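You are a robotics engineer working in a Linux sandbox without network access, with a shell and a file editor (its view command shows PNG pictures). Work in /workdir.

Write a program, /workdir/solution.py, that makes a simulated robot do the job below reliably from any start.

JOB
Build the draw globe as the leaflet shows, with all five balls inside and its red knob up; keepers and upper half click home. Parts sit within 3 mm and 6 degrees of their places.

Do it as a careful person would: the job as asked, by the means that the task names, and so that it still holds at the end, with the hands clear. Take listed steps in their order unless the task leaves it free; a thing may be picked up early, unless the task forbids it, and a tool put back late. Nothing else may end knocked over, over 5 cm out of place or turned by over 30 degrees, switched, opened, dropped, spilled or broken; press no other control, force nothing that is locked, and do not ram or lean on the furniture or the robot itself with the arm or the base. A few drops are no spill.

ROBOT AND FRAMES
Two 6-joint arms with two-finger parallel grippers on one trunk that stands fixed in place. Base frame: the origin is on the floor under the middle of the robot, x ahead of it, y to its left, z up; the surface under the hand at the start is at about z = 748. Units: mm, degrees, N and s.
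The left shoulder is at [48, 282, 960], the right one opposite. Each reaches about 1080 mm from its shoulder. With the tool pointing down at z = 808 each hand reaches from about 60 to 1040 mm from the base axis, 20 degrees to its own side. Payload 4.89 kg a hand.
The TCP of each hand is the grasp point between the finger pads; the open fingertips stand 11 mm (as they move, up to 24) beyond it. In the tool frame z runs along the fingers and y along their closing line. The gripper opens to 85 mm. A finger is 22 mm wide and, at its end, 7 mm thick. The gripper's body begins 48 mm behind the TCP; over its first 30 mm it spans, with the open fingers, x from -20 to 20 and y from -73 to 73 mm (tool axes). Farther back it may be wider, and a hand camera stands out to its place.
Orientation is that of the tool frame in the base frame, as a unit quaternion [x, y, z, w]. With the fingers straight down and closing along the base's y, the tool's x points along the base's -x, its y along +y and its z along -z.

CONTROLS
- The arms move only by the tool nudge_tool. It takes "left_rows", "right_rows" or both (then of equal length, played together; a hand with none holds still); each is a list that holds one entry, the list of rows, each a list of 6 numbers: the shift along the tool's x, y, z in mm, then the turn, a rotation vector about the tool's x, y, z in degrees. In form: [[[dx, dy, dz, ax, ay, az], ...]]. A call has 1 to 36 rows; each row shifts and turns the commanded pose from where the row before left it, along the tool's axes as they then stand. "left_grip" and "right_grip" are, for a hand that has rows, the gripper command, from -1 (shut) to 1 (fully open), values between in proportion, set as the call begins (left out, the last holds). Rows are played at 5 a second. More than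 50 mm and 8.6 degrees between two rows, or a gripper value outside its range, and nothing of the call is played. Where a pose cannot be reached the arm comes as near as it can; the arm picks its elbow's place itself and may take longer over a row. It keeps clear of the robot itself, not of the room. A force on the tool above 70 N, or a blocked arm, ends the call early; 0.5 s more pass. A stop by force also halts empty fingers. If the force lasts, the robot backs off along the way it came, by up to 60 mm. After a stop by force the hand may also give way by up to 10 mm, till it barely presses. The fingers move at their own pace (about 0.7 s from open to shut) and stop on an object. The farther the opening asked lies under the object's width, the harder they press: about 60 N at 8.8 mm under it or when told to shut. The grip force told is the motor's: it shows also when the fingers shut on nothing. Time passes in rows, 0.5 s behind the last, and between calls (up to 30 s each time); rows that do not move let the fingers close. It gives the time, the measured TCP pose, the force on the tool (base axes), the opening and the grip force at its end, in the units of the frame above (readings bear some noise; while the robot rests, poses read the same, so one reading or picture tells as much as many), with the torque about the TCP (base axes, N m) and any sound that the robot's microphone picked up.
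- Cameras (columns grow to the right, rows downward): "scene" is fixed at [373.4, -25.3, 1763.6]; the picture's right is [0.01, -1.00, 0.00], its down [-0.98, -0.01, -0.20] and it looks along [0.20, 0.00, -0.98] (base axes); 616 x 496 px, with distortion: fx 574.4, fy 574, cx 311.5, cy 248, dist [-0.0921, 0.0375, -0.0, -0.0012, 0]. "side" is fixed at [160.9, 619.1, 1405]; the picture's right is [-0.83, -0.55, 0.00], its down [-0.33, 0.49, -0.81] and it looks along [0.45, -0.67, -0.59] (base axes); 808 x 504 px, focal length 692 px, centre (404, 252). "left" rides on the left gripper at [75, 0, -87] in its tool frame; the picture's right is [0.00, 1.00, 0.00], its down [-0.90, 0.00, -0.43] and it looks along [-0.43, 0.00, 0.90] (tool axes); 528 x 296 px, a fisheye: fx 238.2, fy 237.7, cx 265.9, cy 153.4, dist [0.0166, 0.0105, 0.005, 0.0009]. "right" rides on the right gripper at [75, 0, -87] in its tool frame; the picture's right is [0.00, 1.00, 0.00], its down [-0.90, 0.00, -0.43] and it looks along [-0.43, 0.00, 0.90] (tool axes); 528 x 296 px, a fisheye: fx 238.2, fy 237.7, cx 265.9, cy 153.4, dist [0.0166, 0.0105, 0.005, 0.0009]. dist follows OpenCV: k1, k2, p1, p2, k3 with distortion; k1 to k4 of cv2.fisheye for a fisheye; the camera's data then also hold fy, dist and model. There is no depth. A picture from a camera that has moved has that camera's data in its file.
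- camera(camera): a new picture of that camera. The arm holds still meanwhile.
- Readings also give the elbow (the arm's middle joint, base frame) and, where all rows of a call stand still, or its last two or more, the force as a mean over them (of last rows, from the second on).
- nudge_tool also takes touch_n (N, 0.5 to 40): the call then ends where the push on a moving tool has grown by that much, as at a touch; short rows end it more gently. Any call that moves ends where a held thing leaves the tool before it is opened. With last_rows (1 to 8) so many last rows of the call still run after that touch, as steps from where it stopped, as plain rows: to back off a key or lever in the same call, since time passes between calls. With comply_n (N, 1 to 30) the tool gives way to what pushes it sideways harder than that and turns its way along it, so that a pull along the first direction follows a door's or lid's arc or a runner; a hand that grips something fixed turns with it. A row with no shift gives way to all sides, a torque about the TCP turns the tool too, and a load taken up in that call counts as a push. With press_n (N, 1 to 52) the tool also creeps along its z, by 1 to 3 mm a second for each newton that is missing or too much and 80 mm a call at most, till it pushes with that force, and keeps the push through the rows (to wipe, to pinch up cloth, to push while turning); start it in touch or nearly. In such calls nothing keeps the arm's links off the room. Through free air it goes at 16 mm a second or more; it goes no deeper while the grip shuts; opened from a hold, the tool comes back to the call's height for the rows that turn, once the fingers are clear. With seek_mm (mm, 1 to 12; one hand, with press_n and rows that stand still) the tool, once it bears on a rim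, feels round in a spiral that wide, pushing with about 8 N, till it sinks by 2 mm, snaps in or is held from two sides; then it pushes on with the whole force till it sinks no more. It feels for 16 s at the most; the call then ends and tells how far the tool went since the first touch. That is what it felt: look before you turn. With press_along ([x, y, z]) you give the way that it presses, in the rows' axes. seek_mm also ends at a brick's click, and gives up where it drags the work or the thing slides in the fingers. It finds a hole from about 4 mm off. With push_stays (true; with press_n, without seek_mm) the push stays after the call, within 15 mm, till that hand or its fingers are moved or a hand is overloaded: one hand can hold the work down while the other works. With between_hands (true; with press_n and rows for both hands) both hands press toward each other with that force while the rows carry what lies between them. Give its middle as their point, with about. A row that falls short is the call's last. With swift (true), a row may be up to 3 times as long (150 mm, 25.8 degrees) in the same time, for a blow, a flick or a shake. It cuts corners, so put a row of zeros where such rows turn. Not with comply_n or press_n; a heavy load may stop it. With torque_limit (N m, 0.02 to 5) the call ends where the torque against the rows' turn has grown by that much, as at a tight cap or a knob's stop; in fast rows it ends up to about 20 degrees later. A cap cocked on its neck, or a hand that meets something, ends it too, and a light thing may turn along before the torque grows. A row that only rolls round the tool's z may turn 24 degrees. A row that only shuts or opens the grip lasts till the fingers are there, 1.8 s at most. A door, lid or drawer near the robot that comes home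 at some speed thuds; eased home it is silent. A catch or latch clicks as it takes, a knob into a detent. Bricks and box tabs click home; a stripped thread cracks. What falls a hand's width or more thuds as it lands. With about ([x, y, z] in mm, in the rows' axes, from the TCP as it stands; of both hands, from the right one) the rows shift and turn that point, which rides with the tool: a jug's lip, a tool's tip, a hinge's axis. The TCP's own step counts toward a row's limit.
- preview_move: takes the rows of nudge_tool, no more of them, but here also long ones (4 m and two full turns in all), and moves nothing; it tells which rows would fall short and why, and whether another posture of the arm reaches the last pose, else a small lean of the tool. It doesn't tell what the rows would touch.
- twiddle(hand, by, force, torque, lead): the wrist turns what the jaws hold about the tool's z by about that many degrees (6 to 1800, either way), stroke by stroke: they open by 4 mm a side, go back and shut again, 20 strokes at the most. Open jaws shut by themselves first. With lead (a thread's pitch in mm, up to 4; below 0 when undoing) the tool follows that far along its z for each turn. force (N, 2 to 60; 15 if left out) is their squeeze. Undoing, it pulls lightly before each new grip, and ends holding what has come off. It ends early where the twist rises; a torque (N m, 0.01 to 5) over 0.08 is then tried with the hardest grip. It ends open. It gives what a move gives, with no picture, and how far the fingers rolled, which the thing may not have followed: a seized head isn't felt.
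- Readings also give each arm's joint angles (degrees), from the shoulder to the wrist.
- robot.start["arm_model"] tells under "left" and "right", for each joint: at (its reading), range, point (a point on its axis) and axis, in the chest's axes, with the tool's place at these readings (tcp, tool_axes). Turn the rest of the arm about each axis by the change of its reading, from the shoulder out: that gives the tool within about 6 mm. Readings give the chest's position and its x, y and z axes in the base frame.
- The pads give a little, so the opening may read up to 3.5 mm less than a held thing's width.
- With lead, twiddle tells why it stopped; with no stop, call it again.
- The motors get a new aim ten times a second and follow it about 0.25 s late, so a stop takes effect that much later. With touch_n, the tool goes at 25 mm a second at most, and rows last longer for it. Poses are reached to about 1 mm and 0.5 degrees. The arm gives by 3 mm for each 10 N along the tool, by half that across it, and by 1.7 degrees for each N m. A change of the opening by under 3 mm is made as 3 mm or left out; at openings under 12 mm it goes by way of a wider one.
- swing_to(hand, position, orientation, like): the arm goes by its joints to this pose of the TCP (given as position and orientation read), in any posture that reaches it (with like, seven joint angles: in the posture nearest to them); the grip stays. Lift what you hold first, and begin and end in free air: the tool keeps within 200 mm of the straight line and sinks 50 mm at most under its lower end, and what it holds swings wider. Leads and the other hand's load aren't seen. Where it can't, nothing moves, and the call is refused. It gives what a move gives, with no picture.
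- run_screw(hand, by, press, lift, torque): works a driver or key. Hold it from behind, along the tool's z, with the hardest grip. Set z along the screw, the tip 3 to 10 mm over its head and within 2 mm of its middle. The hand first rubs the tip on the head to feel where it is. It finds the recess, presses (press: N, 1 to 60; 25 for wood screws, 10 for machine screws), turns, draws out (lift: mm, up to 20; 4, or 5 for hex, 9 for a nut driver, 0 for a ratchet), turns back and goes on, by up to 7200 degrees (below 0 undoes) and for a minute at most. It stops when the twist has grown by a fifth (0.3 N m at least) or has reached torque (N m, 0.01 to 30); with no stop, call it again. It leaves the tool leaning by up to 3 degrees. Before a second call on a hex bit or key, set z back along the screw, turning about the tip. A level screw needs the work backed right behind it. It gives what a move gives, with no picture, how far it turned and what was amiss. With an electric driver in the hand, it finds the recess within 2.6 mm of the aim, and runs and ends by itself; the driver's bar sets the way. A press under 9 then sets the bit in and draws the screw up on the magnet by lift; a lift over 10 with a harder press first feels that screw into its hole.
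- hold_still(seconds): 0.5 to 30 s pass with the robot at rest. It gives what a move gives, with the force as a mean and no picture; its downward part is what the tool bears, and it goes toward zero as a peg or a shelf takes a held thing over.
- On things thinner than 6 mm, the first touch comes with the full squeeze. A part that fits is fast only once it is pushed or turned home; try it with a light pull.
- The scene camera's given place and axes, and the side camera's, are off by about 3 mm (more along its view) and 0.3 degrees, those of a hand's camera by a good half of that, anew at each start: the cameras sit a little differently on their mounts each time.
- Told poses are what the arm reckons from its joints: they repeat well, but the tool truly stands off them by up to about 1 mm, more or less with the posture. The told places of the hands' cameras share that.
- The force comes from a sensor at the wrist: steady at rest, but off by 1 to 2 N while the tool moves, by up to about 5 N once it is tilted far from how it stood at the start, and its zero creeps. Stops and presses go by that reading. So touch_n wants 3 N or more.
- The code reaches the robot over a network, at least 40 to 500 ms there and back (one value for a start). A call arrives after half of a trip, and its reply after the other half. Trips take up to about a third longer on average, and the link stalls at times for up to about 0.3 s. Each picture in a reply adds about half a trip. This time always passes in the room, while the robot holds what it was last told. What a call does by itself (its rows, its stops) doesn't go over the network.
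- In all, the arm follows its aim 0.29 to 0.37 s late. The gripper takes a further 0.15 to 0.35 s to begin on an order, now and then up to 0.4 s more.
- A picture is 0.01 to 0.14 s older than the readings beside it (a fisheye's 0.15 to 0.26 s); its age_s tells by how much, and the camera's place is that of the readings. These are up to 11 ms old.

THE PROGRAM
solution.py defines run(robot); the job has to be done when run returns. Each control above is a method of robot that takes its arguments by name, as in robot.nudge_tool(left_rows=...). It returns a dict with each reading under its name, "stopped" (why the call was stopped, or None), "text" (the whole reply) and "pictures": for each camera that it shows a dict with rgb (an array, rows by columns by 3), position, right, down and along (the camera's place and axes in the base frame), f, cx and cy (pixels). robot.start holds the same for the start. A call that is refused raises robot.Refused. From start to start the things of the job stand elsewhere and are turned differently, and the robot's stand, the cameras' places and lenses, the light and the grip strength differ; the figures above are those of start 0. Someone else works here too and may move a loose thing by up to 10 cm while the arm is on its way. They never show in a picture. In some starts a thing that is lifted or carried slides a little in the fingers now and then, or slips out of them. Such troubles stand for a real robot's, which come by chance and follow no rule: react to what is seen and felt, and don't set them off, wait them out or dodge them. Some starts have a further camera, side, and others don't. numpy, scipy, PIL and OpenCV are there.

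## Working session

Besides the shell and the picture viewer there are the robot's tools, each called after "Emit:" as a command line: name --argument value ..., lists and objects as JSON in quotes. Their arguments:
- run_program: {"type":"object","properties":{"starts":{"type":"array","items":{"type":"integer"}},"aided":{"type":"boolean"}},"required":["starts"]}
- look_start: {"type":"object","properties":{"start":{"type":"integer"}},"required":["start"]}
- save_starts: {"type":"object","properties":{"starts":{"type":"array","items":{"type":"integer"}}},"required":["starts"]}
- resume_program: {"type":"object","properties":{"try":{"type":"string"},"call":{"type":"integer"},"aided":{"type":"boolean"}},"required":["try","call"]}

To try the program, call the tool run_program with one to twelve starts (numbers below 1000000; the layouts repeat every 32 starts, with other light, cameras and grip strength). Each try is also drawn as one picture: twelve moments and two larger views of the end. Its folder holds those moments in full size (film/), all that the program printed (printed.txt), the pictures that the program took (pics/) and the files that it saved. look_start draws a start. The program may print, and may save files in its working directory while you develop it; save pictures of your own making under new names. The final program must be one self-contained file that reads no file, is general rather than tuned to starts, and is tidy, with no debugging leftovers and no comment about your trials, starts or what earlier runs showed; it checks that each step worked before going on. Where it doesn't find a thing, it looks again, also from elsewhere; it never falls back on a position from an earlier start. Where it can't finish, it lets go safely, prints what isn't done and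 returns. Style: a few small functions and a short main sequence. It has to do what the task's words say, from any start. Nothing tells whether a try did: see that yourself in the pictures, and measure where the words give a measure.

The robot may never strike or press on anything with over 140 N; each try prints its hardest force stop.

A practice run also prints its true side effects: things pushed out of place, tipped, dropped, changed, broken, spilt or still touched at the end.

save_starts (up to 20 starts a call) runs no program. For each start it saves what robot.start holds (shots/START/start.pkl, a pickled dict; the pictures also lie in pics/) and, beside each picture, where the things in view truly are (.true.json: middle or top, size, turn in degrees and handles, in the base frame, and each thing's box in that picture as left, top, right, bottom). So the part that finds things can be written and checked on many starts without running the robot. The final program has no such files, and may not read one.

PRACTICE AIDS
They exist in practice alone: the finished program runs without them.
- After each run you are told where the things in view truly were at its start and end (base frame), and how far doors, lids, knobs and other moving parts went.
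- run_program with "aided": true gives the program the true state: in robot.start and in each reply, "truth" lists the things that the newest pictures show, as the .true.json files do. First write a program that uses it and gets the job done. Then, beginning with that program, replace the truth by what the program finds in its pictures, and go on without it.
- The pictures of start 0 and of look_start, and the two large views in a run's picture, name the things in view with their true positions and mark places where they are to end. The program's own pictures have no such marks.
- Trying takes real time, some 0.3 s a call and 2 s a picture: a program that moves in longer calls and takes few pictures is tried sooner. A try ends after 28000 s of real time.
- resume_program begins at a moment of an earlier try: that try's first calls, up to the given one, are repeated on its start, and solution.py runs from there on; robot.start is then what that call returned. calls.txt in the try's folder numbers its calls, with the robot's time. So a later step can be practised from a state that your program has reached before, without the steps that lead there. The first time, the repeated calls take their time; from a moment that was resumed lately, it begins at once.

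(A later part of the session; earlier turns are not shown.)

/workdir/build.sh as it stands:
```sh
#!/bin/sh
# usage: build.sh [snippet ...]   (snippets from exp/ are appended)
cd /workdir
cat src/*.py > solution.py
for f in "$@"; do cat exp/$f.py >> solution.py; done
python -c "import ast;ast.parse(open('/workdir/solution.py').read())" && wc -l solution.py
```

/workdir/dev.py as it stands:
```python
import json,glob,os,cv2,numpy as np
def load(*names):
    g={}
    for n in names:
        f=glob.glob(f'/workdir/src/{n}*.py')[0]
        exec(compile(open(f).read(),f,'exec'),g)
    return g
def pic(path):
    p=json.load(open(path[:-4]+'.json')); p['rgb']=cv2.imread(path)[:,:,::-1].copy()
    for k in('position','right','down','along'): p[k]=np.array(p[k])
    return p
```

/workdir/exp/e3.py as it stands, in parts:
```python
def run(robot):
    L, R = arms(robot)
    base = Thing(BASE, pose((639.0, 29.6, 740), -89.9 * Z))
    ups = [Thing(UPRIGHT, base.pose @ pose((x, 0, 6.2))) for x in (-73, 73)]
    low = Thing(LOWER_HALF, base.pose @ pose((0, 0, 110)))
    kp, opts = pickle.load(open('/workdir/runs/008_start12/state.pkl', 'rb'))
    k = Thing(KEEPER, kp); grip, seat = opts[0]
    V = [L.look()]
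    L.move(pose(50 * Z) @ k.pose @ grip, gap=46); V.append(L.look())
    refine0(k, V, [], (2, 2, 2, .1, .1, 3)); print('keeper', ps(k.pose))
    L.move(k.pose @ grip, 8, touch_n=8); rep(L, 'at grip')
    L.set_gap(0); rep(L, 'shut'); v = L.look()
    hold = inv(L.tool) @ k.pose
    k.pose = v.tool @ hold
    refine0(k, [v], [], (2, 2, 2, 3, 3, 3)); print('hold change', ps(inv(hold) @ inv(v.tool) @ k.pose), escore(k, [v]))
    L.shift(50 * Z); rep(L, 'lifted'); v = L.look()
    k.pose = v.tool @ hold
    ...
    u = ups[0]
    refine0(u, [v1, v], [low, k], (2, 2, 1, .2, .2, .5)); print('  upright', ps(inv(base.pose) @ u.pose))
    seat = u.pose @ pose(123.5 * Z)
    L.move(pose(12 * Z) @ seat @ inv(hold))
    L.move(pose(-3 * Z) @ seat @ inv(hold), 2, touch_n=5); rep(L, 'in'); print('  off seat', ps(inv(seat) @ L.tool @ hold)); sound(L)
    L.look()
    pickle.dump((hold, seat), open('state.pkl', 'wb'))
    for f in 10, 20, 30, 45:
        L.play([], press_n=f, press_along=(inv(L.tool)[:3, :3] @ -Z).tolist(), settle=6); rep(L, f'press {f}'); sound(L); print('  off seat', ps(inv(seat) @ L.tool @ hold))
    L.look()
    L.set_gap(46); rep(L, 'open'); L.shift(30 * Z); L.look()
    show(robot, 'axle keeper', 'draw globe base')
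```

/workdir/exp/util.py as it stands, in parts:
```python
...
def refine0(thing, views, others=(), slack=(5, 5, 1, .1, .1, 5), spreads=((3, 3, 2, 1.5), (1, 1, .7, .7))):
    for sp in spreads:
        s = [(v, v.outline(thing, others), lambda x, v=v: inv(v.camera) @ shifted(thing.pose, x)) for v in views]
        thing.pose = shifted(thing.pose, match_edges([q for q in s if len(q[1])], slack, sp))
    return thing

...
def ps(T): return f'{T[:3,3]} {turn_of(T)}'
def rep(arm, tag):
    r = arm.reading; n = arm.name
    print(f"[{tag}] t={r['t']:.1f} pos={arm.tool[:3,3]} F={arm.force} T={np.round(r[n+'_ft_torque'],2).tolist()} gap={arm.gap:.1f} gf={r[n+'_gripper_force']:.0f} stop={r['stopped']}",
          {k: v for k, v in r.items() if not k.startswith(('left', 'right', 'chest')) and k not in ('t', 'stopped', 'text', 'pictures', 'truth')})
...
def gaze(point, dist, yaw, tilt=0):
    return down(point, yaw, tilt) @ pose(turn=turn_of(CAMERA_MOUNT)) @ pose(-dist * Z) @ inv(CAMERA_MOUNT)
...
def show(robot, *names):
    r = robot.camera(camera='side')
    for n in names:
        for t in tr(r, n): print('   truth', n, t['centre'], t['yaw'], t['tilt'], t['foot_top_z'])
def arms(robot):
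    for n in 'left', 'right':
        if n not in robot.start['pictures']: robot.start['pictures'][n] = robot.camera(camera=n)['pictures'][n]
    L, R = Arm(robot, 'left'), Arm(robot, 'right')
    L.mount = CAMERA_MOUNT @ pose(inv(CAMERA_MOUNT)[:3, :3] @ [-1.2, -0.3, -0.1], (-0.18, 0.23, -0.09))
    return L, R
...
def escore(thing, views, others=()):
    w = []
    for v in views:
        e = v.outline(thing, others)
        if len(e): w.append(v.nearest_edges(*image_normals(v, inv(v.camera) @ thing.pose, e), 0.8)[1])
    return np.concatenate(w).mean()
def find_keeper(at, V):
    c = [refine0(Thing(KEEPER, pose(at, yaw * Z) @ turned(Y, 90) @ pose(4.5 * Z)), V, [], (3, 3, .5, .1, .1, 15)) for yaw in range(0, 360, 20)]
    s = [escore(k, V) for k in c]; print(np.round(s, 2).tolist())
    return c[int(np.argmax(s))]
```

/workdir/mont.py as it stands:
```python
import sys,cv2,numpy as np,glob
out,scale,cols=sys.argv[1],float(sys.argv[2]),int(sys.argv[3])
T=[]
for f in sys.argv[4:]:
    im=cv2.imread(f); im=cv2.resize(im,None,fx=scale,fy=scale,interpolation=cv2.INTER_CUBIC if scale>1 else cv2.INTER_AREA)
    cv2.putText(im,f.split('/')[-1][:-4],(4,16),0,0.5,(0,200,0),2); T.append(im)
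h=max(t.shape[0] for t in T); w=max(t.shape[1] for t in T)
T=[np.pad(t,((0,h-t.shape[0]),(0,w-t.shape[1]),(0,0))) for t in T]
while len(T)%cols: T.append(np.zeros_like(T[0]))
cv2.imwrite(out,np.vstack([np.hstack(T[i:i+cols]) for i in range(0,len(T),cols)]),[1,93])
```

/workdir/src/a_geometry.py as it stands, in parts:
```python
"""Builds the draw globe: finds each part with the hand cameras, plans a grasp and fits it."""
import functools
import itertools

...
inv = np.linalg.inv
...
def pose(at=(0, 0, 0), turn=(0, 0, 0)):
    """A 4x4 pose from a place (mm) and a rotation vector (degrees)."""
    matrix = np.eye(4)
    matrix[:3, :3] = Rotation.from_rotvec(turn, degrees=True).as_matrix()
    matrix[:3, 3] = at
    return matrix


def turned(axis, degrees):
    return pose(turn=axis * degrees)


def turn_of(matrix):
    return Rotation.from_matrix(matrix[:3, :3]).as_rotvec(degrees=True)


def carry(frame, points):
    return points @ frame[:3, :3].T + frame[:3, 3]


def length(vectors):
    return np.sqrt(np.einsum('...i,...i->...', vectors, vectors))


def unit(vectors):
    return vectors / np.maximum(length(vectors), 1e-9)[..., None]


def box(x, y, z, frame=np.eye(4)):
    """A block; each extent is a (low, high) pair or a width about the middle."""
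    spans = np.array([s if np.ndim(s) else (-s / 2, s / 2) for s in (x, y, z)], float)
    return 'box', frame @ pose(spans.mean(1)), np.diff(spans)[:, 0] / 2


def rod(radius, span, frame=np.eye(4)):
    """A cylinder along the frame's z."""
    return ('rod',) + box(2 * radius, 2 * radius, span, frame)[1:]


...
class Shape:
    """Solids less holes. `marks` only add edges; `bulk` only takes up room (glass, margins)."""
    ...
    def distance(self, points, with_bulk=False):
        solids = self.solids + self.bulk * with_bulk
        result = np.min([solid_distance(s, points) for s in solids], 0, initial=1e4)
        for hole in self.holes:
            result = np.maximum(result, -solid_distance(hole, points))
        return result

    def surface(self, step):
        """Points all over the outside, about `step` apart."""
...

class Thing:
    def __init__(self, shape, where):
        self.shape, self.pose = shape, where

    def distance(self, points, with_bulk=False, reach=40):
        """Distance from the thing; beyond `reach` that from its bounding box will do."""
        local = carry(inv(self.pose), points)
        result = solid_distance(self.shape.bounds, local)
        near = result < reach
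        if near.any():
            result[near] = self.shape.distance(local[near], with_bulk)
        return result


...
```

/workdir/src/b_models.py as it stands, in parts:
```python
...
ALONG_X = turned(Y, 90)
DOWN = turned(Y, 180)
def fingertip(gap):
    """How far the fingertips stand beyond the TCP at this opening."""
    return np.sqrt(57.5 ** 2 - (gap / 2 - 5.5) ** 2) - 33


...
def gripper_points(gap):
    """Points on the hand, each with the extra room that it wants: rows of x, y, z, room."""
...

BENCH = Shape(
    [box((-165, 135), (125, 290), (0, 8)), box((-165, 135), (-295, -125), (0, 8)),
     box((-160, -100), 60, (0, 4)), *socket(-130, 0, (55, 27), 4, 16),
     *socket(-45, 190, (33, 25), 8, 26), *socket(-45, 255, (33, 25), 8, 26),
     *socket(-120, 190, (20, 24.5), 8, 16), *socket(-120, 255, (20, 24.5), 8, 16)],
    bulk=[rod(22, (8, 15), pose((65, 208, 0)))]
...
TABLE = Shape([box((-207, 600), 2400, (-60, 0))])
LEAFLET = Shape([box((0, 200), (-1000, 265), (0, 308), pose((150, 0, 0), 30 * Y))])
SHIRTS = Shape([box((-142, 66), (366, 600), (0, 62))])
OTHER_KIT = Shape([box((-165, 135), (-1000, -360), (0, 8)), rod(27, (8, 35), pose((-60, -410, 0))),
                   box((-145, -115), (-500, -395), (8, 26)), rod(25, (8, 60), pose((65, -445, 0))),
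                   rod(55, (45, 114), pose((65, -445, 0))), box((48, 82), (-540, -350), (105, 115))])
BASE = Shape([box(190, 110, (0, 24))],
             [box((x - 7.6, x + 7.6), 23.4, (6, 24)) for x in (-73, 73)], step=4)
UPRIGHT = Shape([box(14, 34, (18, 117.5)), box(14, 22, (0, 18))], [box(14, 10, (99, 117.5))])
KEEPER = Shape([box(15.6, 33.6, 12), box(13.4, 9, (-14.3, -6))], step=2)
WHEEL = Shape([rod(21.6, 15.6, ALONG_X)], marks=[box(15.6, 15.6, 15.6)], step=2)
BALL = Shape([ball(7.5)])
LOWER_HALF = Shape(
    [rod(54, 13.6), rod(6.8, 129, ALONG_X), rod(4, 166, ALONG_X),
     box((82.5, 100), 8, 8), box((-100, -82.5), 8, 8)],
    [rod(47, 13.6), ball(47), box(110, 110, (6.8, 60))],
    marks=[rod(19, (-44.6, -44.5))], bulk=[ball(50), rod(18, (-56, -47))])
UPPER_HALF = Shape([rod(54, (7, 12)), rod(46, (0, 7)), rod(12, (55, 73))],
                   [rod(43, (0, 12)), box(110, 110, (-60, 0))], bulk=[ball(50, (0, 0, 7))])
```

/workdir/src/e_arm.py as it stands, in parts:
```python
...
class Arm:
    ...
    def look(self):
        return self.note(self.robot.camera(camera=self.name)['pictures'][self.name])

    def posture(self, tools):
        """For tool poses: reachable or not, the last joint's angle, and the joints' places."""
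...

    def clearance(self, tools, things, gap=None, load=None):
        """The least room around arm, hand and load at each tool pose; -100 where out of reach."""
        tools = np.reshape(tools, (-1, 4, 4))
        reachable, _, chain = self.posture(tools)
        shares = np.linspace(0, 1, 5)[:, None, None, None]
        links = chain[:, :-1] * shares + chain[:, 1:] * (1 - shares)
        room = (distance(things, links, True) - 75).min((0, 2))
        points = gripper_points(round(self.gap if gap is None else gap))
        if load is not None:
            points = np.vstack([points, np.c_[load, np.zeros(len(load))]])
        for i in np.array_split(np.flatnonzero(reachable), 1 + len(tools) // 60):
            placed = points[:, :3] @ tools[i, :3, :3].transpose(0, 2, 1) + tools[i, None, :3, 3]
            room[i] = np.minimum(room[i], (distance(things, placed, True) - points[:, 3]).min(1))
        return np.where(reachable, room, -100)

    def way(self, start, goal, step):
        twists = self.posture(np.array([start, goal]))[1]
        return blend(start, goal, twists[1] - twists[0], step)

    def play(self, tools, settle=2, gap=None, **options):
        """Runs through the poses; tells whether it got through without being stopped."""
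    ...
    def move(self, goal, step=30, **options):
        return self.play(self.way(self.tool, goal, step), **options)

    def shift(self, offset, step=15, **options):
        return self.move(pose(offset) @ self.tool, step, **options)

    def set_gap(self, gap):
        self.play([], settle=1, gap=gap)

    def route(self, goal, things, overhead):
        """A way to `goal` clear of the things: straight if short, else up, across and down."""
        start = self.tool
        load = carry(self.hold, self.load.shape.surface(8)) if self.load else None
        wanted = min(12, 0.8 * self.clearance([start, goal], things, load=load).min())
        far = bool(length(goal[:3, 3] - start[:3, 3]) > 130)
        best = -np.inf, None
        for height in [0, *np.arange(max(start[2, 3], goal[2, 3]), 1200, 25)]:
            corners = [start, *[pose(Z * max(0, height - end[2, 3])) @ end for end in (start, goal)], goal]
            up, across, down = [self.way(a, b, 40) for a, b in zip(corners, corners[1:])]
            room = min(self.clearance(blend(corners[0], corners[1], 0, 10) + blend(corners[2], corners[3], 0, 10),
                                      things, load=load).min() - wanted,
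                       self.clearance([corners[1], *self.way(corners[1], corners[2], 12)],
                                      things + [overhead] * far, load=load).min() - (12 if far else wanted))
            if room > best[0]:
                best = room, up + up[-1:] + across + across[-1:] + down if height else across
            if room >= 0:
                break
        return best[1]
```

Emit:
resume_program --try "008_start12" --call 74 --aided true

```text
start 12: the program ran to its end; ended at 212 s after 26 calls; force stops 0; side effects: none; picture: runs/009_start12/film.png
truly, at the start (base frame, mm): draw globe base middle [640.0, 30.0, 752.0], turned -90.0 degrees; forked upright middle [529.0, 109.0, 799.0], turned 58.0 degrees; forked upright middle [453.0, -35.0, 799.0], turned 100.0 degrees; lower globe half middle [705.0, 238.0, 779.0], turned -90.0 degrees; number ball middle [532.0, -220.0, 755.0], turned 66.0 degrees; number ball middle [526.0, -11.0, 747.0], turned -168.0 degrees; number ball middle [451.0, -273.0, 747.0], turned 34.0 degrees; number ball middle [505.0, -21.0, 747.0], turned -41.0 degrees; number ball middle [740.0, 12.0, 747.0], turned 52.0 degrees; hand wheel middle [749.0, 99.0, 761.0], turned -179.0 degrees; axle keeper middle [531.0, 355.0, 748.0], turned 59.0 degrees; axle keeper middle [461.0, 97.0, 748.0], turned -142.0 degrees; upper globe half middle [706.0, -158.0, 785.0], turned -165.0 degrees; batter funnel middle [705.0, -415.0, 800.0], turned -90.0 degrees; drip catcher middle [580.0, -380.0, 761.0], turned -90.0 degrees; thumb nut middle [510.0, -380.0, 756.0], turned -90.0 degrees
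truly, at the end (base frame, mm): draw globe base middle [640.0, 29.0, 752.0], turned -90.0 degrees; forked upright middle [640.0, 101.0, 805.0], turned -90.0 degrees; forked upright middle [640.0, -44.0, 805.0], turned -90.0 degrees; lower globe half middle [640.0, 28.0, 826.0], turned -90.0 degrees; number ball middle [532.0, -220.0, 755.0], turned 66.0 degrees; number ball middle [526.0, -11.0, 747.0], turned -168.0 degrees; number ball middle [451.0, -273.0, 747.0], turned 34.0 degrees; number ball middle [505.0, -21.0, 747.0], turned -41.0 degrees; number ball middle [740.0, 12.0, 747.0], turned 52.0 degrees; hand wheel middle [749.0, 99.0, 761.0], turned -179.0 degrees; axle keeper middle [611.0, 349.0, 748.0], turned 60.0 degrees; axle keeper middle [461.0, 97.0, 748.0], turned -142.0 degrees; upper globe half middle [706.0, -158.0, 785.0], turned -165.0 degrees; draw globe leaflet middle [894.0, 9.0, 873.0], turned -90.0 degrees; bridge bar middle [510.0, -625.0, 754.0], turned -90.0 degrees; thumb nut middle [510.0, -455.0, 756.0], turned -90.0 degrees
keeper [527.6 350.7 750.6] [ 91.8  51.2 -91.9]
[at grip] t=179.0 pos=[518.6 336.  767.9] F=[-1.6  1.3  0.1] T=[-0.19, -0.14, -0.25] gap=46.2 gf=0 stop=None {}
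[shut] t=181.4 pos=[518.6 336.  767.9] F=[-1.6  1.2  0.3] T=[-0.18, -0.13, -0.25] gap=0.0 gf=36 stop=None {}
hold change [0.4 3.1 0.1] [-0.5  0.1 -0.7] 0.010290457963133798
[lifted] t=184.0 pos=[518.1 336.3 818.1] F=[-1.3  1.2 -0.6] T=[-0.1, -0.17, -0.24] gap=0.0 gf=36 stop=None {}
hold change [0.5 3.  0.7] [-0.7  0.3 -0.6] 0.020519800239273092
hold change [-0.5  0.9 -2.2] [ 0.2 -0.   0. ] 0.2769474402553577
  upright [-73.9   0.5   7.1] [-0.2  0.1  0.3]
[in] t=197.2 pos=[634.9 120.7 886.1] F=[0.7 0.6 0.4] T=[-0.02, 0.05, 0.0] gap=0.0 gf=36 stop=None {}
  off seat [ 0.  0. -3.] [ 0.  0. -0.]
    []
[press 10] t=199.8 pos=[634.9 121.  881. ] F=[-1.5  2.8  6.4] T=[-0.13, 0.11, -0.03] gap=0.0 gf=36 stop=None {}
    []
  off seat [-0.3  0.  -8.1] [-0.1 -0.1 -0.1]
[press 20] t=202.0 pos=[635.3 122.5 878.8] F=[-1.5  7.2 19.7] T=[-0.27, 0.17, -0.03] gap=0.0 gf=36 stop=None {}
    []
  off seat [ -1.6   0.5 -10.1] [ 0.1 -0.6  0. ]
[press 30] t=204.1 pos=[635.5 122.7 878.4] F=[-3.4  7.1 29.5] T=[-0.36, 0.18, -0.07] gap=0.0 gf=40 stop=None {}
    []
  off seat [ -1.7   0.7 -10.4] [ 0.3 -1.  -0.1]
[press 45] t=206.2 pos=[635.5 123.  878.1] F=[-6.6  7.1 44.1] T=[-0.52, 0.21, -0.11] gap=0.0 gf=40 stop=None {}
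    []
  off seat [ -1.8   0.8 -10.5] [ 0.4 -1.5 -0.1]
[open] t=209.5 pos=[636.  123.  877.8] F=[ 0.4  0.4 -0.5] T=[-0.1, 0.05, 0.01] gap=45.9 gf=0 stop=None {}
   truth axle keeper [611.0, 349.0, 748.0] 60.0 90 [740.0, 756.0]
   truth axle keeper [461.0, 97.0, 748.0] -142.0 90 [740.0, 756.0]
   truth draw globe base [640.0, 29.0, 752.0] -90.0 0 [740.0, 764.0]
```

```bash
cd /workdir; python mont.py v/m.jpg 0.9 3 $(ls runs/009_start12/pics/*left.png | head -9); sed -n 74,90p runs/009_start12/calls.txt
```

```text
74 167.2 s nudge_tool
75 167.5 s camera
76 168.0 s camera
77 168.5 s camera
78 175.2 s nudge_tool
79 175.5 s camera
80 179.0 s nudge_tool
81 181.4 s nudge_tool
82 181.7 s camera
83 184.0 s nudge_tool
84 184.3 s camera
85 190.2 s nudge_tool
86 190.5 s camera
87 192.2 s nudge_tool
88 192.5 s camera
89 194.3 s nudge_tool
90 197.2 s nudge_tool
```

View /workdir/v/m.jpg

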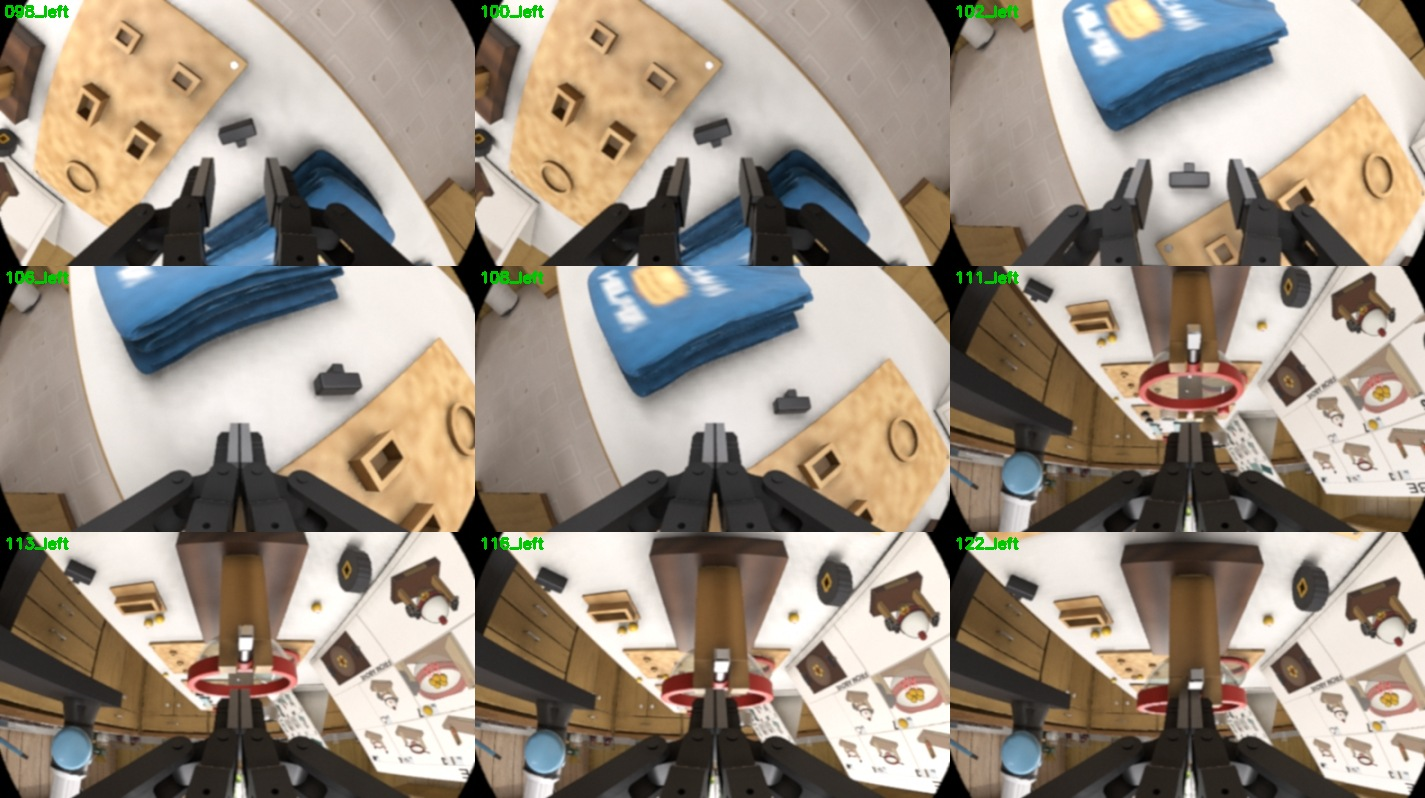

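```bash
cd /workdir; python - <<'EOF'
s=open('exp/e3.py').read()
s=s.replace("""    V = [L.look()]
    L.move(pose(50""","""    k.pose = pose((80, -6, -2)) @ k.pose
    L.move(pose(100 * Z) @ k.pose @ grip, gap=46); V = [L.look()]
    refine0(k, V, [], (3, 3, .2, .1, .1, 3)); print('keeper', ps(k.pose))
    L.move(pose(40""")
open('exp/e3.py','w').write(s)
EOF
./build.sh util e3
```

```text
613 solution.py
```

Emit:
resume_program --try "009_start12" --call 83 --aided true

```text
start 12: the program ran to its end; ended at 225 s after 27 calls; force stops 0; side effects: none; picture: runs/010_start12/film.png
truly, at the start (base frame, mm): draw globe base middle [640.0, 30.0, 752.0], turned -90.0 degrees; forked upright middle [529.0, 109.0, 799.0], turned 58.0 degrees; forked upright middle [453.0, -35.0, 799.0], turned 100.0 degrees; lower globe half middle [705.0, 238.0, 779.0], turned -90.0 degrees; number ball middle [532.0, -220.0, 755.0], turned 66.0 degrees; number ball middle [526.0, -11.0, 747.0], turned -168.0 degrees; number ball middle [451.0, -273.0, 747.0], turned 34.0 degrees; number ball middle [505.0, -21.0, 747.0], turned -41.0 degrees; number ball middle [740.0, 12.0, 747.0], turned 52.0 degrees; hand wheel middle [749.0, 99.0, 761.0], turned -179.0 degrees; axle keeper middle [531.0, 355.0, 748.0], turned 59.0 degrees; axle keeper middle [461.0, 97.0, 748.0], turned -142.0 degrees; upper globe half middle [706.0, -158.0, 785.0], turned -165.0 degrees; batter funnel middle [705.0, -415.0, 800.0], turned -90.0 degrees; drip catcher middle [580.0, -380.0, 761.0], turned -90.0 degrees; thumb nut middle [510.0, -380.0, 756.0], turned -90.0 degrees
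truly, at the end (base frame, mm): draw globe base middle [640.0, 30.0, 752.0], turned -90.0 degrees; forked upright middle [640.0, 103.0, 805.0], turned -90.0 degrees; forked upright middle [640.0, -44.0, 805.0], turned -90.0 degrees; lower globe half middle [640.0, 29.0, 826.0], turned -90.0 degrees; number ball middle [532.0, -220.0, 755.0], turned 66.0 degrees; number ball middle [526.0, -11.0, 747.0], turned -168.0 degrees; number ball middle [451.0, -273.0, 747.0], turned 34.0 degrees; number ball middle [505.0, -21.0, 747.0], turned -41.0 degrees; number ball middle [740.0, 12.0, 747.0], turned 52.0 degrees; hand wheel middle [749.0, 99.0, 761.0], turned -179.0 degrees; axle keeper middle [640.0, 104.0, 867.0], turned 90.0 degrees; axle keeper middle [461.0, 97.0, 748.0], turned -142.0 degrees; upper globe half middle [706.0, -158.0, 785.0], turned -165.0 degrees; draw globe leaflet middle [894.0, 9.0, 873.0], turned -90.0 degrees; bridge bar middle [510.0, -625.0, 754.0], turned -90.0 degrees; thumb nut middle [510.0, -455.0, 756.0], turned -90.0 degrees
keeper [607.6 343.7 747.6] [ 90.2  52.8 -90.3]
keeper [607.5 343.4 749.8] [ 90.1  52.8 -90.3]
[at grip] t=192.9 pos=[599.  329.3 769. ] F=[-1.9  3.   5.4] T=[-0.25, -0.25, -0.19] gap=46.2 gf=0 stop=None {}
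[shut] t=194.6 pos=[598.  328.8 767.1] F=[-1.7  1.4  0.6] T=[-0.23, -0.13, -0.27] gap=34.0 gf=50 stop=None {}
hold change [ 5.6 -0.8 -1. ] [ 0.2 -4.3 -1.5] 0.6113297096927499
[lifted] t=197.3 pos=[598.  328.5 816.9] F=[-1.8  1.4 -0.6] T=[-0.14, -0.2, -0.3] gap=34.0 gf=49 stop=None {}
hold change [ 4.8 -0.9 -0.9] [ 0.4 -3.8 -0.5] 0.5972939479527714
hold change [-1.4  0.1  0.8] [-0.3  3.7 -0.1] 0.57765221195745
  upright [-73.6   0.5   7.1] [-0.1  0.1  0.3]
[in] t=210.1 pos=[639.5 123.4 890.5] F=[0.2 0.3 0.5] T=[-0.1, 0.03, 0.04] gap=34.0 gf=50 stop=stopped in row 9 (left hand): the force on the tool changed by as much as was asked; the commanded pose now lies on the row's line, as far along as the tool got {'stopped in row 9 (left hand)': "the force on the tool changed by as much as was asked; the commanded pose now lies on the row's line, as far along as the tool got"}
  off seat [-0.   0.2  1.9] [ 0.1  0.1 -0.2]
    ["stopped in row 9 (left hand): the force on the tool changed by as much as was asked; the commanded pose now lies on the row's line, as far along as the tool got"]
[press 10] t=212.7 pos=[640.1 123.6 889.9] F=[-0.3  0.8  9.1] T=[-0.34, 0.14, -0.06] gap=34.0 gf=49 stop=None {}
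    []
  off seat [-0.   0.9  1.5] [ 0.2 -0.5 -0.2]
[press 20] t=214.8 pos=[640.  124.1 888.5] F=[-2.7 -0.3 19.1] T=[-0.42, 0.26, -0.06] gap=34.0 gf=50 stop=None {'heard': 'snap'}
    ['heard: snap']
  off seat [-0.4  0.8  0.3] [ 0.1 -1.  -0.2]
[press 30] t=217.0 pos=[640.2 124.2 888.1] F=[-3.5  0.8 30.6] T=[-0.47, 0.23, -0.1] gap=34.0 gf=50 stop=None {}
    []
  off seat [-0.4  1.  -0. ] [ 0.5 -1.2 -0.3]
[press 45] t=219.1 pos=[640.5 124.4 880.2] F=[-2.5  0.6 36.9] T=[-0.61, 0.24, -0.08] gap=34.0 gf=50 stop=None {}
    []
  off seat [-0.5  1.5 -7.8] [ 0.6 -1.5 -0.1]
[open] t=222.0 pos=[640.5 124.4 880.2] F=[ 0.4  0.3 -0.4] T=[-0.05, 0.04, 0.02] gap=45.5 gf=0 stop=None {}
   truth axle keeper [640.0, 104.0, 867.0] 90.0 0 [856.0, 877.0]
   truth axle keeper [461.0, 97.0, 748.0] -142.0 90 [740.0, 756.0]
   truth draw globe base [640.0, 30.0, 752.0] -90.0 0 [740.0, 764.0]
```

```bash
cd /workdir
ls runs/010_start12/pics/*.png; python mont.py v/m.jpg 0.9 3 $(ls runs/010_start12/pics/*left.png | tail -9); sed -n 84,112p runs/010_start12/calls.txt | tr '\n' ';'
```

```text
runs/010_start12/pics/109_left.png
runs/010_start12/pics/110_right.png
runs/010_start12/pics/112_left.png
runs/010_start12/pics/115_left.png
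runs/010_start12/pics/118_left.png
runs/010_start12/pics/120_left.png
runs/010_start12/pics/123_left.png
runs/010_start12/pics/125_left.png
runs/010_start12/pics/128_left.png
runs/010_start12/pics/134_left.png
runs/010_start12/pics/137_left.png
runs/010_start12/pics/138_side.png
84 184.3 s camera;85 184.8 s camera;86 187.1 s nudge_tool;87 187.4 s camera;88 189.5 s nudge_tool;89 189.8 s camera;90 192.9 s nudge_tool;91 194.6 s nudge_tool;92 194.9 s camera;93 197.3 s nudge_tool;94 197.6 s camera;95 203.5 s nudge_tool;96 203.8 s camera;97 205.5 s nudge_tool;98 205.8 s camera;99 207.6 s nudge_tool;100 210.1 s nudge_tool;101 210.4 s camera;102 212.7 s nudge_tool;103 214.8 s nudge_tool;104 217.0 s nudge_tool;105 219.1 s nudge_tool;106 219.4 s camera;107 222.0 s nudge_tool;108 223.9 s nudge_tool;109 224.2 s camera;110 224.7 s camera;
```

View /workdir/v/m.jpg

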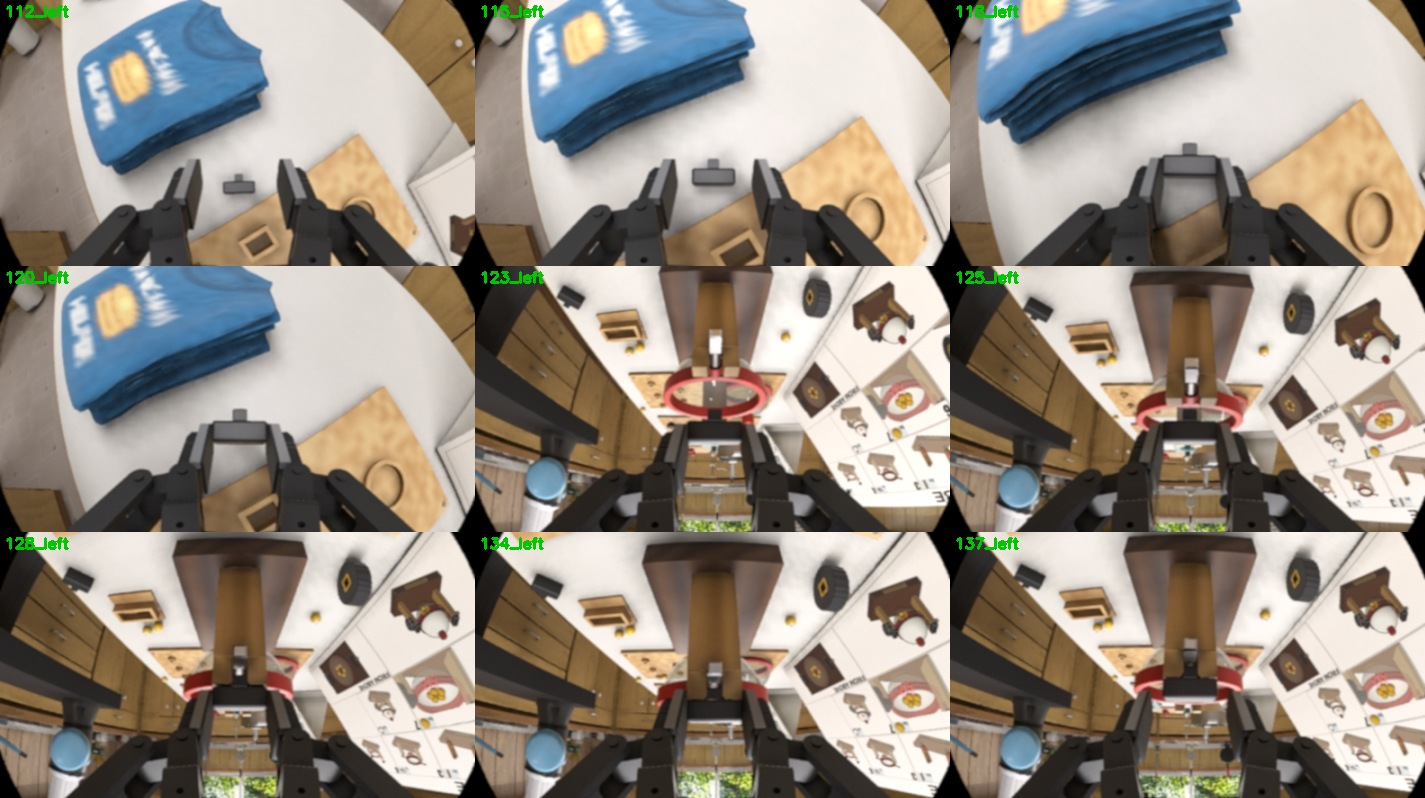

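```bash
cd /workdir; python - <<'EOF'
p='/workdir/src/a_geometry.py'; s=open(p).read()
s=s.replace('''class Thing:
    def __init__(self, shape, where):
        self.shape, self.pose = shape, where
''','''class Thing:
    """A shape at a pose; `doubt` is by how many mm it may really stand out beyond that."""

    def __init__(self, shape, where, doubt=1.0):
        self.shape, self.pose, self.doubt = shape, where, doubt
''')
s=s.replace('''def carry(frame, points):''','''def nudged(where, values):
    """The pose shifted by three values and turned about its origin by three, in the base's axes."""
    return pose(where[:3, 3] + values[:3], values[3:6]) @ pose(-where[:3, 3]) @ where


def carry(frame, points):''')
open(p,'w').write(s)

p='/workdir/src/e_arm.py'; s=open(p).read()
a=s.index("    def clearance("); b=s.index("    def way(")
s=s[:a]+'''    def risk(self, tools, things, gap=None, load=()):
        """For each tool pose: 0 with arm, hand and load far from the things, 1 at a touch."""
        tools = np.reshape(tools, (-1, 4, 4))
        reachable, _, chain = self.posture(tools)
        shares = np.linspace(0, 1, 5)[:, None, None, None]
        links = chain[:, :-1] * shares + chain[:, 1:] * (1 - shares)
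        points = np.vstack([gripper_points(round(self.gap if gap is None else gap)), *[(*p, 0) for p in load]])
        placed = points[:, :3] @ tools[:, :3, :3].transpose(0, 2, 1) + tools[:, None, :3, 3]
        total = np.where(reachable, 0.0, 100.0)
        for thing in things:
            room = (thing.distance(links, True) - 75).min((0, 2))
            near = reachable & ((thing.distance(placed[:, ::40], reach=-1e9).min(1)) < 70)
            room[near] = np.minimum(room[near], (thing.distance(placed[near], True) - points[:, 3]).min(1))
            total += np.where(room > 0, np.exp(-room.clip(0) / thing.doubt), 1 - room)
        return total

'''+s[b:]
a=s.index("    def route(")
s=s[:a]+'''    def route(self, goal, things, overhead):
        """A way to `goal` clear of the things: straight if short, else up, across and down."""
        start = self.tool
        load = carry(self.hold, self.load.shape.surface(8)) if self.load else ()
        far = length(goal[:3, 3] - start[:3, 3]) > 130
        allowed = 0.05 + 1.2 * self.risk([start, goal], things, load=load).max()
        best = np.inf, None
        for height in [0, *np.arange(max(start[2, 3], goal[2, 3]), 1200, 25)]:
            corners = [start, *[pose(Z * max(0, height - end[2, 3])) @ end for end in (start, goal)], goal]
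            legs = list(zip(corners, corners[1:]))
            risk = self.risk([pose for leg in legs for pose in self.way(*leg, 12)], things, load=load).max()
            if far:
                risk += self.risk([corners[1], *self.way(*legs[1], 40)], [overhead], load=load).max()
            if risk < best[0]:
                up, across, down = [self.way(*leg, 40) for leg in legs]
                best = risk, up + up[-1:] + across + across[-1:] + down if height else across
            if risk < allowed:
                break
        return best[1]
'''
s=s.replace("[pose for leg in legs for pose in self.way(*leg, 12)]","[tool for leg in legs for tool in self.way(*leg, 12)]")
open(p,'w').write(s)

p='/workdir/src/b_models.py'; s=open(p).read()
s=s.replace("UPRIGHT = Shape([box(14, 34, (18, 117.5)), box(14, 22, (0, 18))], [box(14, 10, (99, 117.5))])","UPRIGHT = Shape([box(14, 34, (18, 117.8)), box(14, 22, (0, 18))], [box(14, 10, (100, 117.8))])")
s=s.replace("KEEPER = Shape([box(15.6, 33.6, 12), box(13.4, 9, (-14.3, -6))], step=2)","KEEPER = Shape([box(16, 34, 12), box(13.4, 9, (-14.5, -6))], step=2)")
s=s.replace("WHEEL = Shape([rod(21.6, 15.6, ALONG_X)], marks=[box(15.6, 15.6, 15.6)], step=2)","WHEEL = Shape([rod(21.6, 16, ALONG_X)], marks=[box(16, 15.6, 15.6)], step=2)")
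s+='''

def spins(axis, step):
    return [turned(axis, angle) for angle in range(0, 360, step)]


class Kind:
    """A kind of part. `twins` are the turns that leave it the same; `pinches` are frames whose
    y is a line along which the fingers may close on it, each with the part's width there."""

    def __init__(self, name, count, shape, twins, pinches, angles, depths, offsets=(0,)):
        self.name, self.count, self.shape, self.twins = name, count, shape, twins
        self.choices = pinches, angles, depths, offsets

    @functools.cached_property
    def grips(self):
        """The TCP's poses on the part, the widths there, and the shares of the best contact."""
        pad = np.array(list(itertools.product(np.linspace(-10, 10, 11), (-0.5, 0.5), np.arange(-31, 0, 1.5))))
        found = []
        for (frame, width), angle, depth, offset in itertools.product(*self.choices):
            tip = frame @ DOWN @ turned(Y, angle) @ pose((offset, 0, depth))
            contact = (self.shape.distance(carry(tip, pad * (1, width, 1))) < 0.8).sum()
            for flip in spins(Z, 180):
                grip = tip @ pose(-fingertip(width) * Z) @ flip
                if self.shape.distance(carry(grip, gripper_points(width + 8)[::3, :3]), True).min() > 1:
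                    found.append((grip, width, contact))
        grips, widths, contacts = map(np.array, zip(*found))
        return grips, widths, contacts / contacts.max()


HALF_TURNS = spins(Z, 180)
ALL_ROUND = range(-165, 181, 15)
UPRIGHTS = Kind('upright', 2, UPRIGHT, HALF_TURNS,
                [(pose(z * Z, yaw * Z), width) for z in (65, 100) for yaw, width in ((0, 34), (90, 14))],
                ALL_ROUND, (0, 4, 8, 15))
KEEPERS = Kind('keeper', 2, KEEPER, HALF_TURNS, [(np.eye(4), 34), (turned(Z, 90), 16)],
               ALL_ROUND, (-2.5, -1.5, -0.5, 1, 3, 5), (-3, 0, 3))
WHEELS = Kind('hand wheel', 1, WHEEL, [a @ b for a in spins(X, 90) for b in HALF_TURNS],
              [(spin, 43) for spin in spins(X, 15)[:12]], ALL_ROUND, (-1, 2, 6, 10), (-4, 0, 4))
BALLS = Kind('ball', 5, BALL, spins(Z, 45), [(spin, 15) for spin in spins(Z, 15)[:12]],
             (-45, -30, -15, 0, 15, 30, 45), (2, 3.5, 5), (-8, -5, 0, 5, 8))
LOWER_HALVES = Kind('lower half', 1, LOWER_HALF, HALF_TURNS,
                    [(turned(Z, side + yaw) @ pose(51 * Y), 8) for side in (0, 180) for yaw in (-40, -20, 0, 20, 40)],
                    (-15, 0, 15), (2, 4))
UPPER_HALVES = Kind('upper half', 1, UPPER_HALF, spins(Z, 30),
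                    [(spin @ pose(66 * Z), 24) for spin in spins(Z, 15)[:12]], (-15, 0, 15), (4, 7))
'''
open(p,'w').write(s)
EOF
python - <<'EOF'
import time,sys
sys.path.insert(0,'/workdir')
from dev import *
globals().update(load('a_','b_','c_','e_'))
for k in UPRIGHTS,KEEPERS,WHEELS,BALLS,LOWER_HALVES,UPPER_HALVES:
    t=time.time(); g,w,c=k.grips; print(k.name,len(g),np.percentile(c,[0,25,50,75]).round(2),round(time.time()-t,1))
print(len(gripper_points(40)))
EOF
```

```text
upright 680 [0.24 0.48 0.65 0.87] 0.1
keeper 1728 [0.21 0.33 0.5  0.65] 0.2
hand wheel 6912 [0.3  0.48 0.67 0.83] 0.6
ball 2520 [0.77 0.77 0.92 1.  ] 0.1
lower half 120 [0.75 0.8  0.88 0.97] 0.0
upper half 144 [0.71 0.71 0.84 0.9 ] 0.0
1003
```

```bash
cd /workdir; cat > src/f_plan.py <<'EOF'


# ------------------------------------------------------------------ choosing a grasp

Grasp = collections.namedtuple('Grasp', 'cost arm grip width seat')
PLAY = 10


def way_in(tool):
    """Upward, as nearly as the space between the pads allows."""
    return unit(Z - tool[:3, 1] * tool[2, 1])


def best_grasp(arm, part, seats, entry, things):
    """The safest grip that takes the part from where it lies to one of the seats."""
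    grips, widths, contacts = part.kind.grips
    seats = np.array([seat @ twin for seat in seats for twin in part.kind.twins])
    picks, places = part.pose @ grips, seats[:, None] @ grips
    at_seat = arm.strain(places.reshape(-1, 4, 4)).reshape(len(seats), -1)
    at_part = arm.strain(picks) + 4 * (1 - contacts)
    lowest = picks[:, 2, 3] + picks[:, 2, 2] * fingertip(widths) - 11 * np.abs(picks[:, 2, 0])
    at_part[lowest < TABLE_HEIGHT + 0.5] = np.inf
    best = Grasp(np.inf, arm, None, None, None)
    for i in np.argsort(at_part + at_seat.min(0)):
        if at_part[i] + at_seat[:, i].min() >= min(best.cost, 100):
            break
        descent = [pose(way_in(picks[i]) * rise) @ picks[i] for rise in (0, 10, 25, 50)]
        cost = at_part[i] + 10 * max(arm.risk(descent, things, widths[i] + PLAY).max(),
                                     arm.risk(picks[i], things, widths[i])[0])
        for j in np.argsort(at_seat[:, i]):
            if cost + at_seat[j, i] >= min(best.cost, 100):
                break
            descent = [pose(offset) @ places[j, i] for offset in (0 * Z, 15 * entry, 35 * entry, 35 * Z)]
            total = cost + at_seat[j, i] + 10 * max(arm.risk(descent, things, widths[i]).max(),
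                                                    arm.risk(descent, things, widths[i] + PLAY).max())
            if total < best.cost:
                best = Grasp(total, arm, grips[i], widths[i], seats[j])
    return best
EOF
python - <<'EOF'
p='/workdir/src/a_geometry.py'; s=open(p).read()
s=s.replace("import functools\n","import collections\nimport functools\n"); open(p,'w').write(s)
p='/workdir/src/b_models.py'; s=open(p).read()
s=s.replace("BENCH = Shape(","TABLE_HEIGHT = 740\nBENCH = Shape(")
s=s.replace("HALF_TURNS = spins",'''class Part(Thing):
    def __init__(self, kind, where):
        super().__init__(kind.shape, where, doubt=3)
        self.kind, self.fitted = kind, False


HALF_TURNS = spins''')
open(p,'w').write(s)
p='/workdir/src/e_arm.py'; s=open(p).read()
s=s.replace("    def risk(",'''    def strain(self, tools):
        """How awkward tool poses are: far tilted, far twisted or out of reach."""
        reachable, twist, _ = self.posture(tools)
        tilt = np.degrees(np.arccos(-tools[:, 2, 2].clip(-1, 1)))
        return np.where(reachable & (tilt < 85), (tilt / 45) ** 2 / 2 + (tilt / 60) ** 6 + (twist / 155) ** 8, np.inf)

    def risk(''')
open(p,'w').write(s)
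EOF
cat >> exp/util.py <<'EOF'
def world12():
    B = pose((640, 30, 740))
    fixed = [Thing(TABLE, B), Thing(BENCH, B), Thing(LEAFLET, B, 5), Thing(SHIRTS, B, 5), Thing(OTHER_KIT, B, 5)]
    base = Thing(BASE, pose((639.6, 29.6, 740), -89.9 * Z))
    ups = [Thing(UPRIGHT, base.pose @ pose((x, 0, 6.2))) for x in (-73, 73)]
    low = Thing(LOWER_HALF, base.pose @ pose((0, 0, 110)))
    over = Thing(Shape([box(2000, 2000, (0, 140))]), B, 3)
    return fixed, base, ups, low, over
def goto(arm, goal, things, over, **k): return arm.play(arm.route(goal, things, over), **k)
def survey_part(arm, at, things, over, yaws=(0, 70), d=270):
    V = []
    for yaw in yaws:
        goto(arm, gaze(np.array(at), d, yaw), things, over); V.append(arm.look())
    return V
def take(arm, part, g, things, over, V, slack):
    pick = part.pose @ g.grip
    goto(arm, pose(45 * way_in(pick)) @ pick, things + [part], over, gap=g.width + PLAY); V.append(arm.look())
    refine0(part, V, things, slack); print('part', ps(part.pose), escore(part, V, things))
    arm.move(part.pose @ g.grip, 8, touch_n=8); rep(arm, 'at grip')
    arm.set_gap(0); rep(arm, 'shut'); v = arm.look()
    arm.load, arm.hold = part, inv(arm.tool) @ part.pose
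    arm.shift(50 * Z); rep(arm, 'lifted'); v = arm.look(); inhand(arm, v, (1, 1, 1, 1, 1, 1))
def inhand(arm, v, slack):
    p = arm.load; p.pose = v.tool @ arm.hold; s0 = escore(p, [v])
    refine0(p, [v], [], slack, ((2, 1.5, 1, 1, .7, .7),)); new = inv(v.tool) @ p.pose
    print('hold change (tool axes)', new[:3, 3] - arm.hold[:3, 3], turn_of(new @ inv(arm.hold)), round(s0, 2), round(escore(p, [v]), 2)); arm.hold = new
def press(arm, f, along, n=6, **k):
    arm.play([], press_n=f, press_along=(inv(arm.tool)[:3, :3] @ along).tolist(), settle=n, **k); rep(arm, f'press {f}')
EOF
cat > exp/e4.py <<'EOF'

def run(robot):
    L, R = arms(robot)
    fixed, base, ups, low, over = world12()
    k1 = Thing(KEEPER, ups[0].pose @ pose(124 * Z))
    upper = Part(UPPER_HALVES, pose((706, -158, 748)))
    things = fixed + [base, low, k1, upper] + ups
    L.shift(40 * Z)
    at = (461, 97, 748)
    V = survey_part(L, at, things, over)
    k = Part(KEEPERS, find_keeper(at, V).pose); print('keeper', ps(k.pose))
    t = time.time(); g = best_grasp(L, k, [ups[1].pose @ pose(123.8 * Z)], Z, things)
    print('plan', g.cost, g.width, ps(g.grip), (k.pose @ g.grip)[:3, :3].T, (g.seat @ g.grip)[:3, :3].T, time.time() - t)
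    take(L, k, g, things, over, V, (2, 2, .3, .1, .1, 3))
    goto(L, pose(20 * Z) @ g.seat @ inv(L.hold), things, over); v = L.look(); inhand(L, v, (.5,) * 6)
    u = ups[1]; old = u.pose; refine0(u, [v], [low, k], (1, 1, .3, .2, .2, .5)); print('  upright', ps(inv(base.pose) @ u.pose))
    seat = u.pose @ inv(old) @ g.seat
    L.move(pose(12 * Z) @ seat @ inv(L.hold))
    L.move(pose(-3 * Z) @ seat @ inv(L.hold), 2, touch_n=5); rep(L, 'in'); print('  off seat', ps(inv(seat) @ k.pose))
    L.load = None; L.set_gap(44); L.shift(40 * Z); L.look(); show(robot, 'axle keeper')
    goto(L, down(seat[:3, 3] + (6 + 24.5 + 15) * Z, 90), things + [k], over, gap=0); L.look()
    L.shift(-20 * Z, 3, touch_n=5); rep(L, 'touch')
    for f in 10, 15, 20, 50: press(L, f, -Z)
    L.shift(40 * Z); show(robot, 'axle keeper', 'draw globe base')
    things.append(k)
    # wheel
    w = Part(WHEELS, pose((749, 99, 761.6), -179 * Z))
    L.set_gap(85)
    V = survey_part(L, w.pose[:3, 3], things, over, (0, 150))
    refine0(w, V, things, (3, 3, .5, 5, .1, 5)); print('wheel', ps(w.pose))
    t = time.time(); g = best_grasp(L, w, [low.pose @ pose(91 * X)], base.pose[:3, 0], things)
    print('plan', g.cost, g.width, ps(g.grip), (w.pose @ g.grip)[:3, :3].T, (g.seat @ g.grip)[:3, :3].T, time.time() - t)
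    take(L, w, g, things, over, V, (2, 2, .3, 3, .1, 3))
    entry = base.pose[:3, 0]
    goto(L, pose(30 * entry) @ g.seat @ inv(L.hold), things, over); v = L.look(); inhand(L, v, (.5,) * 6)
    old = low.pose; refine0(low, [v], ups + [k, k1, w], (1, 1, .5, .3, 2, .5)); print('  lower', ps(inv(base.pose) @ low.pose))
    seat = low.pose @ inv(old) @ g.seat
    L.move(pose(22 * entry) @ seat @ inv(L.hold))
    pickle.dump((seat, L.hold), open('state.pkl', 'wb'))
    L.move(pose(-2 * entry) @ seat @ inv(L.hold), 1.5, touch_n=3); rep(L, 'in'); print('  off seat', ps(inv(seat) @ w.pose))
    L.look(); show(robot, 'hand wheel', 'draw globe base', 'lower globe half')
EOF
./build.sh util e4
```

```text
751 solution.py
```

Emit:
resume_program --try "010_start12" --call 108 --aided true

```text
start 12: the program crashed; ended at 238 s after 7 calls; force stops 0; side effects: none; picture: runs/011_start12/film.png
truly, at the start (base frame, mm): draw globe base middle [640.0, 30.0, 752.0], turned -90.0 degrees; forked upright middle [529.0, 109.0, 799.0], turned 58.0 degrees; forked upright middle [453.0, -35.0, 799.0], turned 100.0 degrees; lower globe half middle [705.0, 238.0, 779.0], turned -90.0 degrees; number ball middle [532.0, -220.0, 755.0], turned 66.0 degrees; number ball middle [526.0, -11.0, 747.0], turned -168.0 degrees; number ball middle [451.0, -273.0, 747.0], turned 34.0 degrees; number ball middle [505.0, -21.0, 747.0], turned -41.0 degrees; number ball middle [740.0, 12.0, 747.0], turned 52.0 degrees; hand wheel middle [749.0, 99.0, 761.0], turned -179.0 degrees; axle keeper middle [531.0, 355.0, 748.0], turned 59.0 degrees; axle keeper middle [461.0, 97.0, 748.0], turned -142.0 degrees; upper globe half middle [706.0, -158.0, 785.0], turned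 -165.0 degrees; batter funnel middle [705.0, -415.0, 800.0], turned -90.0 degrees; drip catcher middle [580.0, -380.0, 761.0], turned -90.0 degrees; thumb nut middle [510.0, -380.0, 756.0], turned -90.0 degrees
truly, at the end (base frame, mm): draw globe base middle [640.0, 30.0, 752.0], turned -90.0 degrees; forked upright middle [640.0, 103.0, 805.0], turned -90.0 degrees; forked upright middle [640.0, -44.0, 805.0], turned -90.0 degrees; lower globe half middle [640.0, 29.0, 826.0], turned -90.0 degrees; number ball middle [532.0, -220.0, 755.0], turned 66.0 degrees; number ball middle [526.0, -11.0, 747.0], turned -168.0 degrees; number ball middle [451.0, -273.0, 747.0], turned 34.0 degrees; number ball middle [505.0, -21.0, 747.0], turned -41.0 degrees; number ball middle [740.0, 12.0, 747.0], turned 52.0 degrees; hand wheel middle [749.0, 99.0, 761.0], turned -179.0 degrees; axle keeper middle [640.0, 104.0, 867.0], turned 90.0 degrees; axle keeper middle [461.0, 97.0, 748.0], turned -142.0 degrees; upper globe half middle [706.0, -158.0, 785.0], turned -165.0 degrees; bridge bar middle [510.0, -625.0, 754.0], turned -90.0 degrees; thumb nut middle [510.0, -455.0, 756.0], turned -90.0 degrees; batter funnel middle [705.0, -415.0, 800.0], turned -90.0 degrees
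[0.21, 0.5, 0.5, 0.5, 0.17, 0.16, 0.09, 0.09, 0.12, 0.13, 0.15, 0.19, 0.13, 0.12, 0.1, 0.09, 0.11, 0.19]
keeper [464.   99.5 747.8] [-29.8  86.4  29.7]
Traceback (most recent call last):
  File "solution.py", line 723, in run
    print('plan', g.cost, g.width, ps(g.grip), (k.pose @ g.grip)[:3, :3].T, (g.seat @ g.grip)[:3, :3].T, time.time() - t)
                                   ~~^^^^^^^^
  File "solution.py", line 644, in ps
    def ps(T): return f'{T[:3,3]} {turn_of(T)}'
                         ~^^^^^^
TypeError: 'NoneType' object is not subscriptable
```

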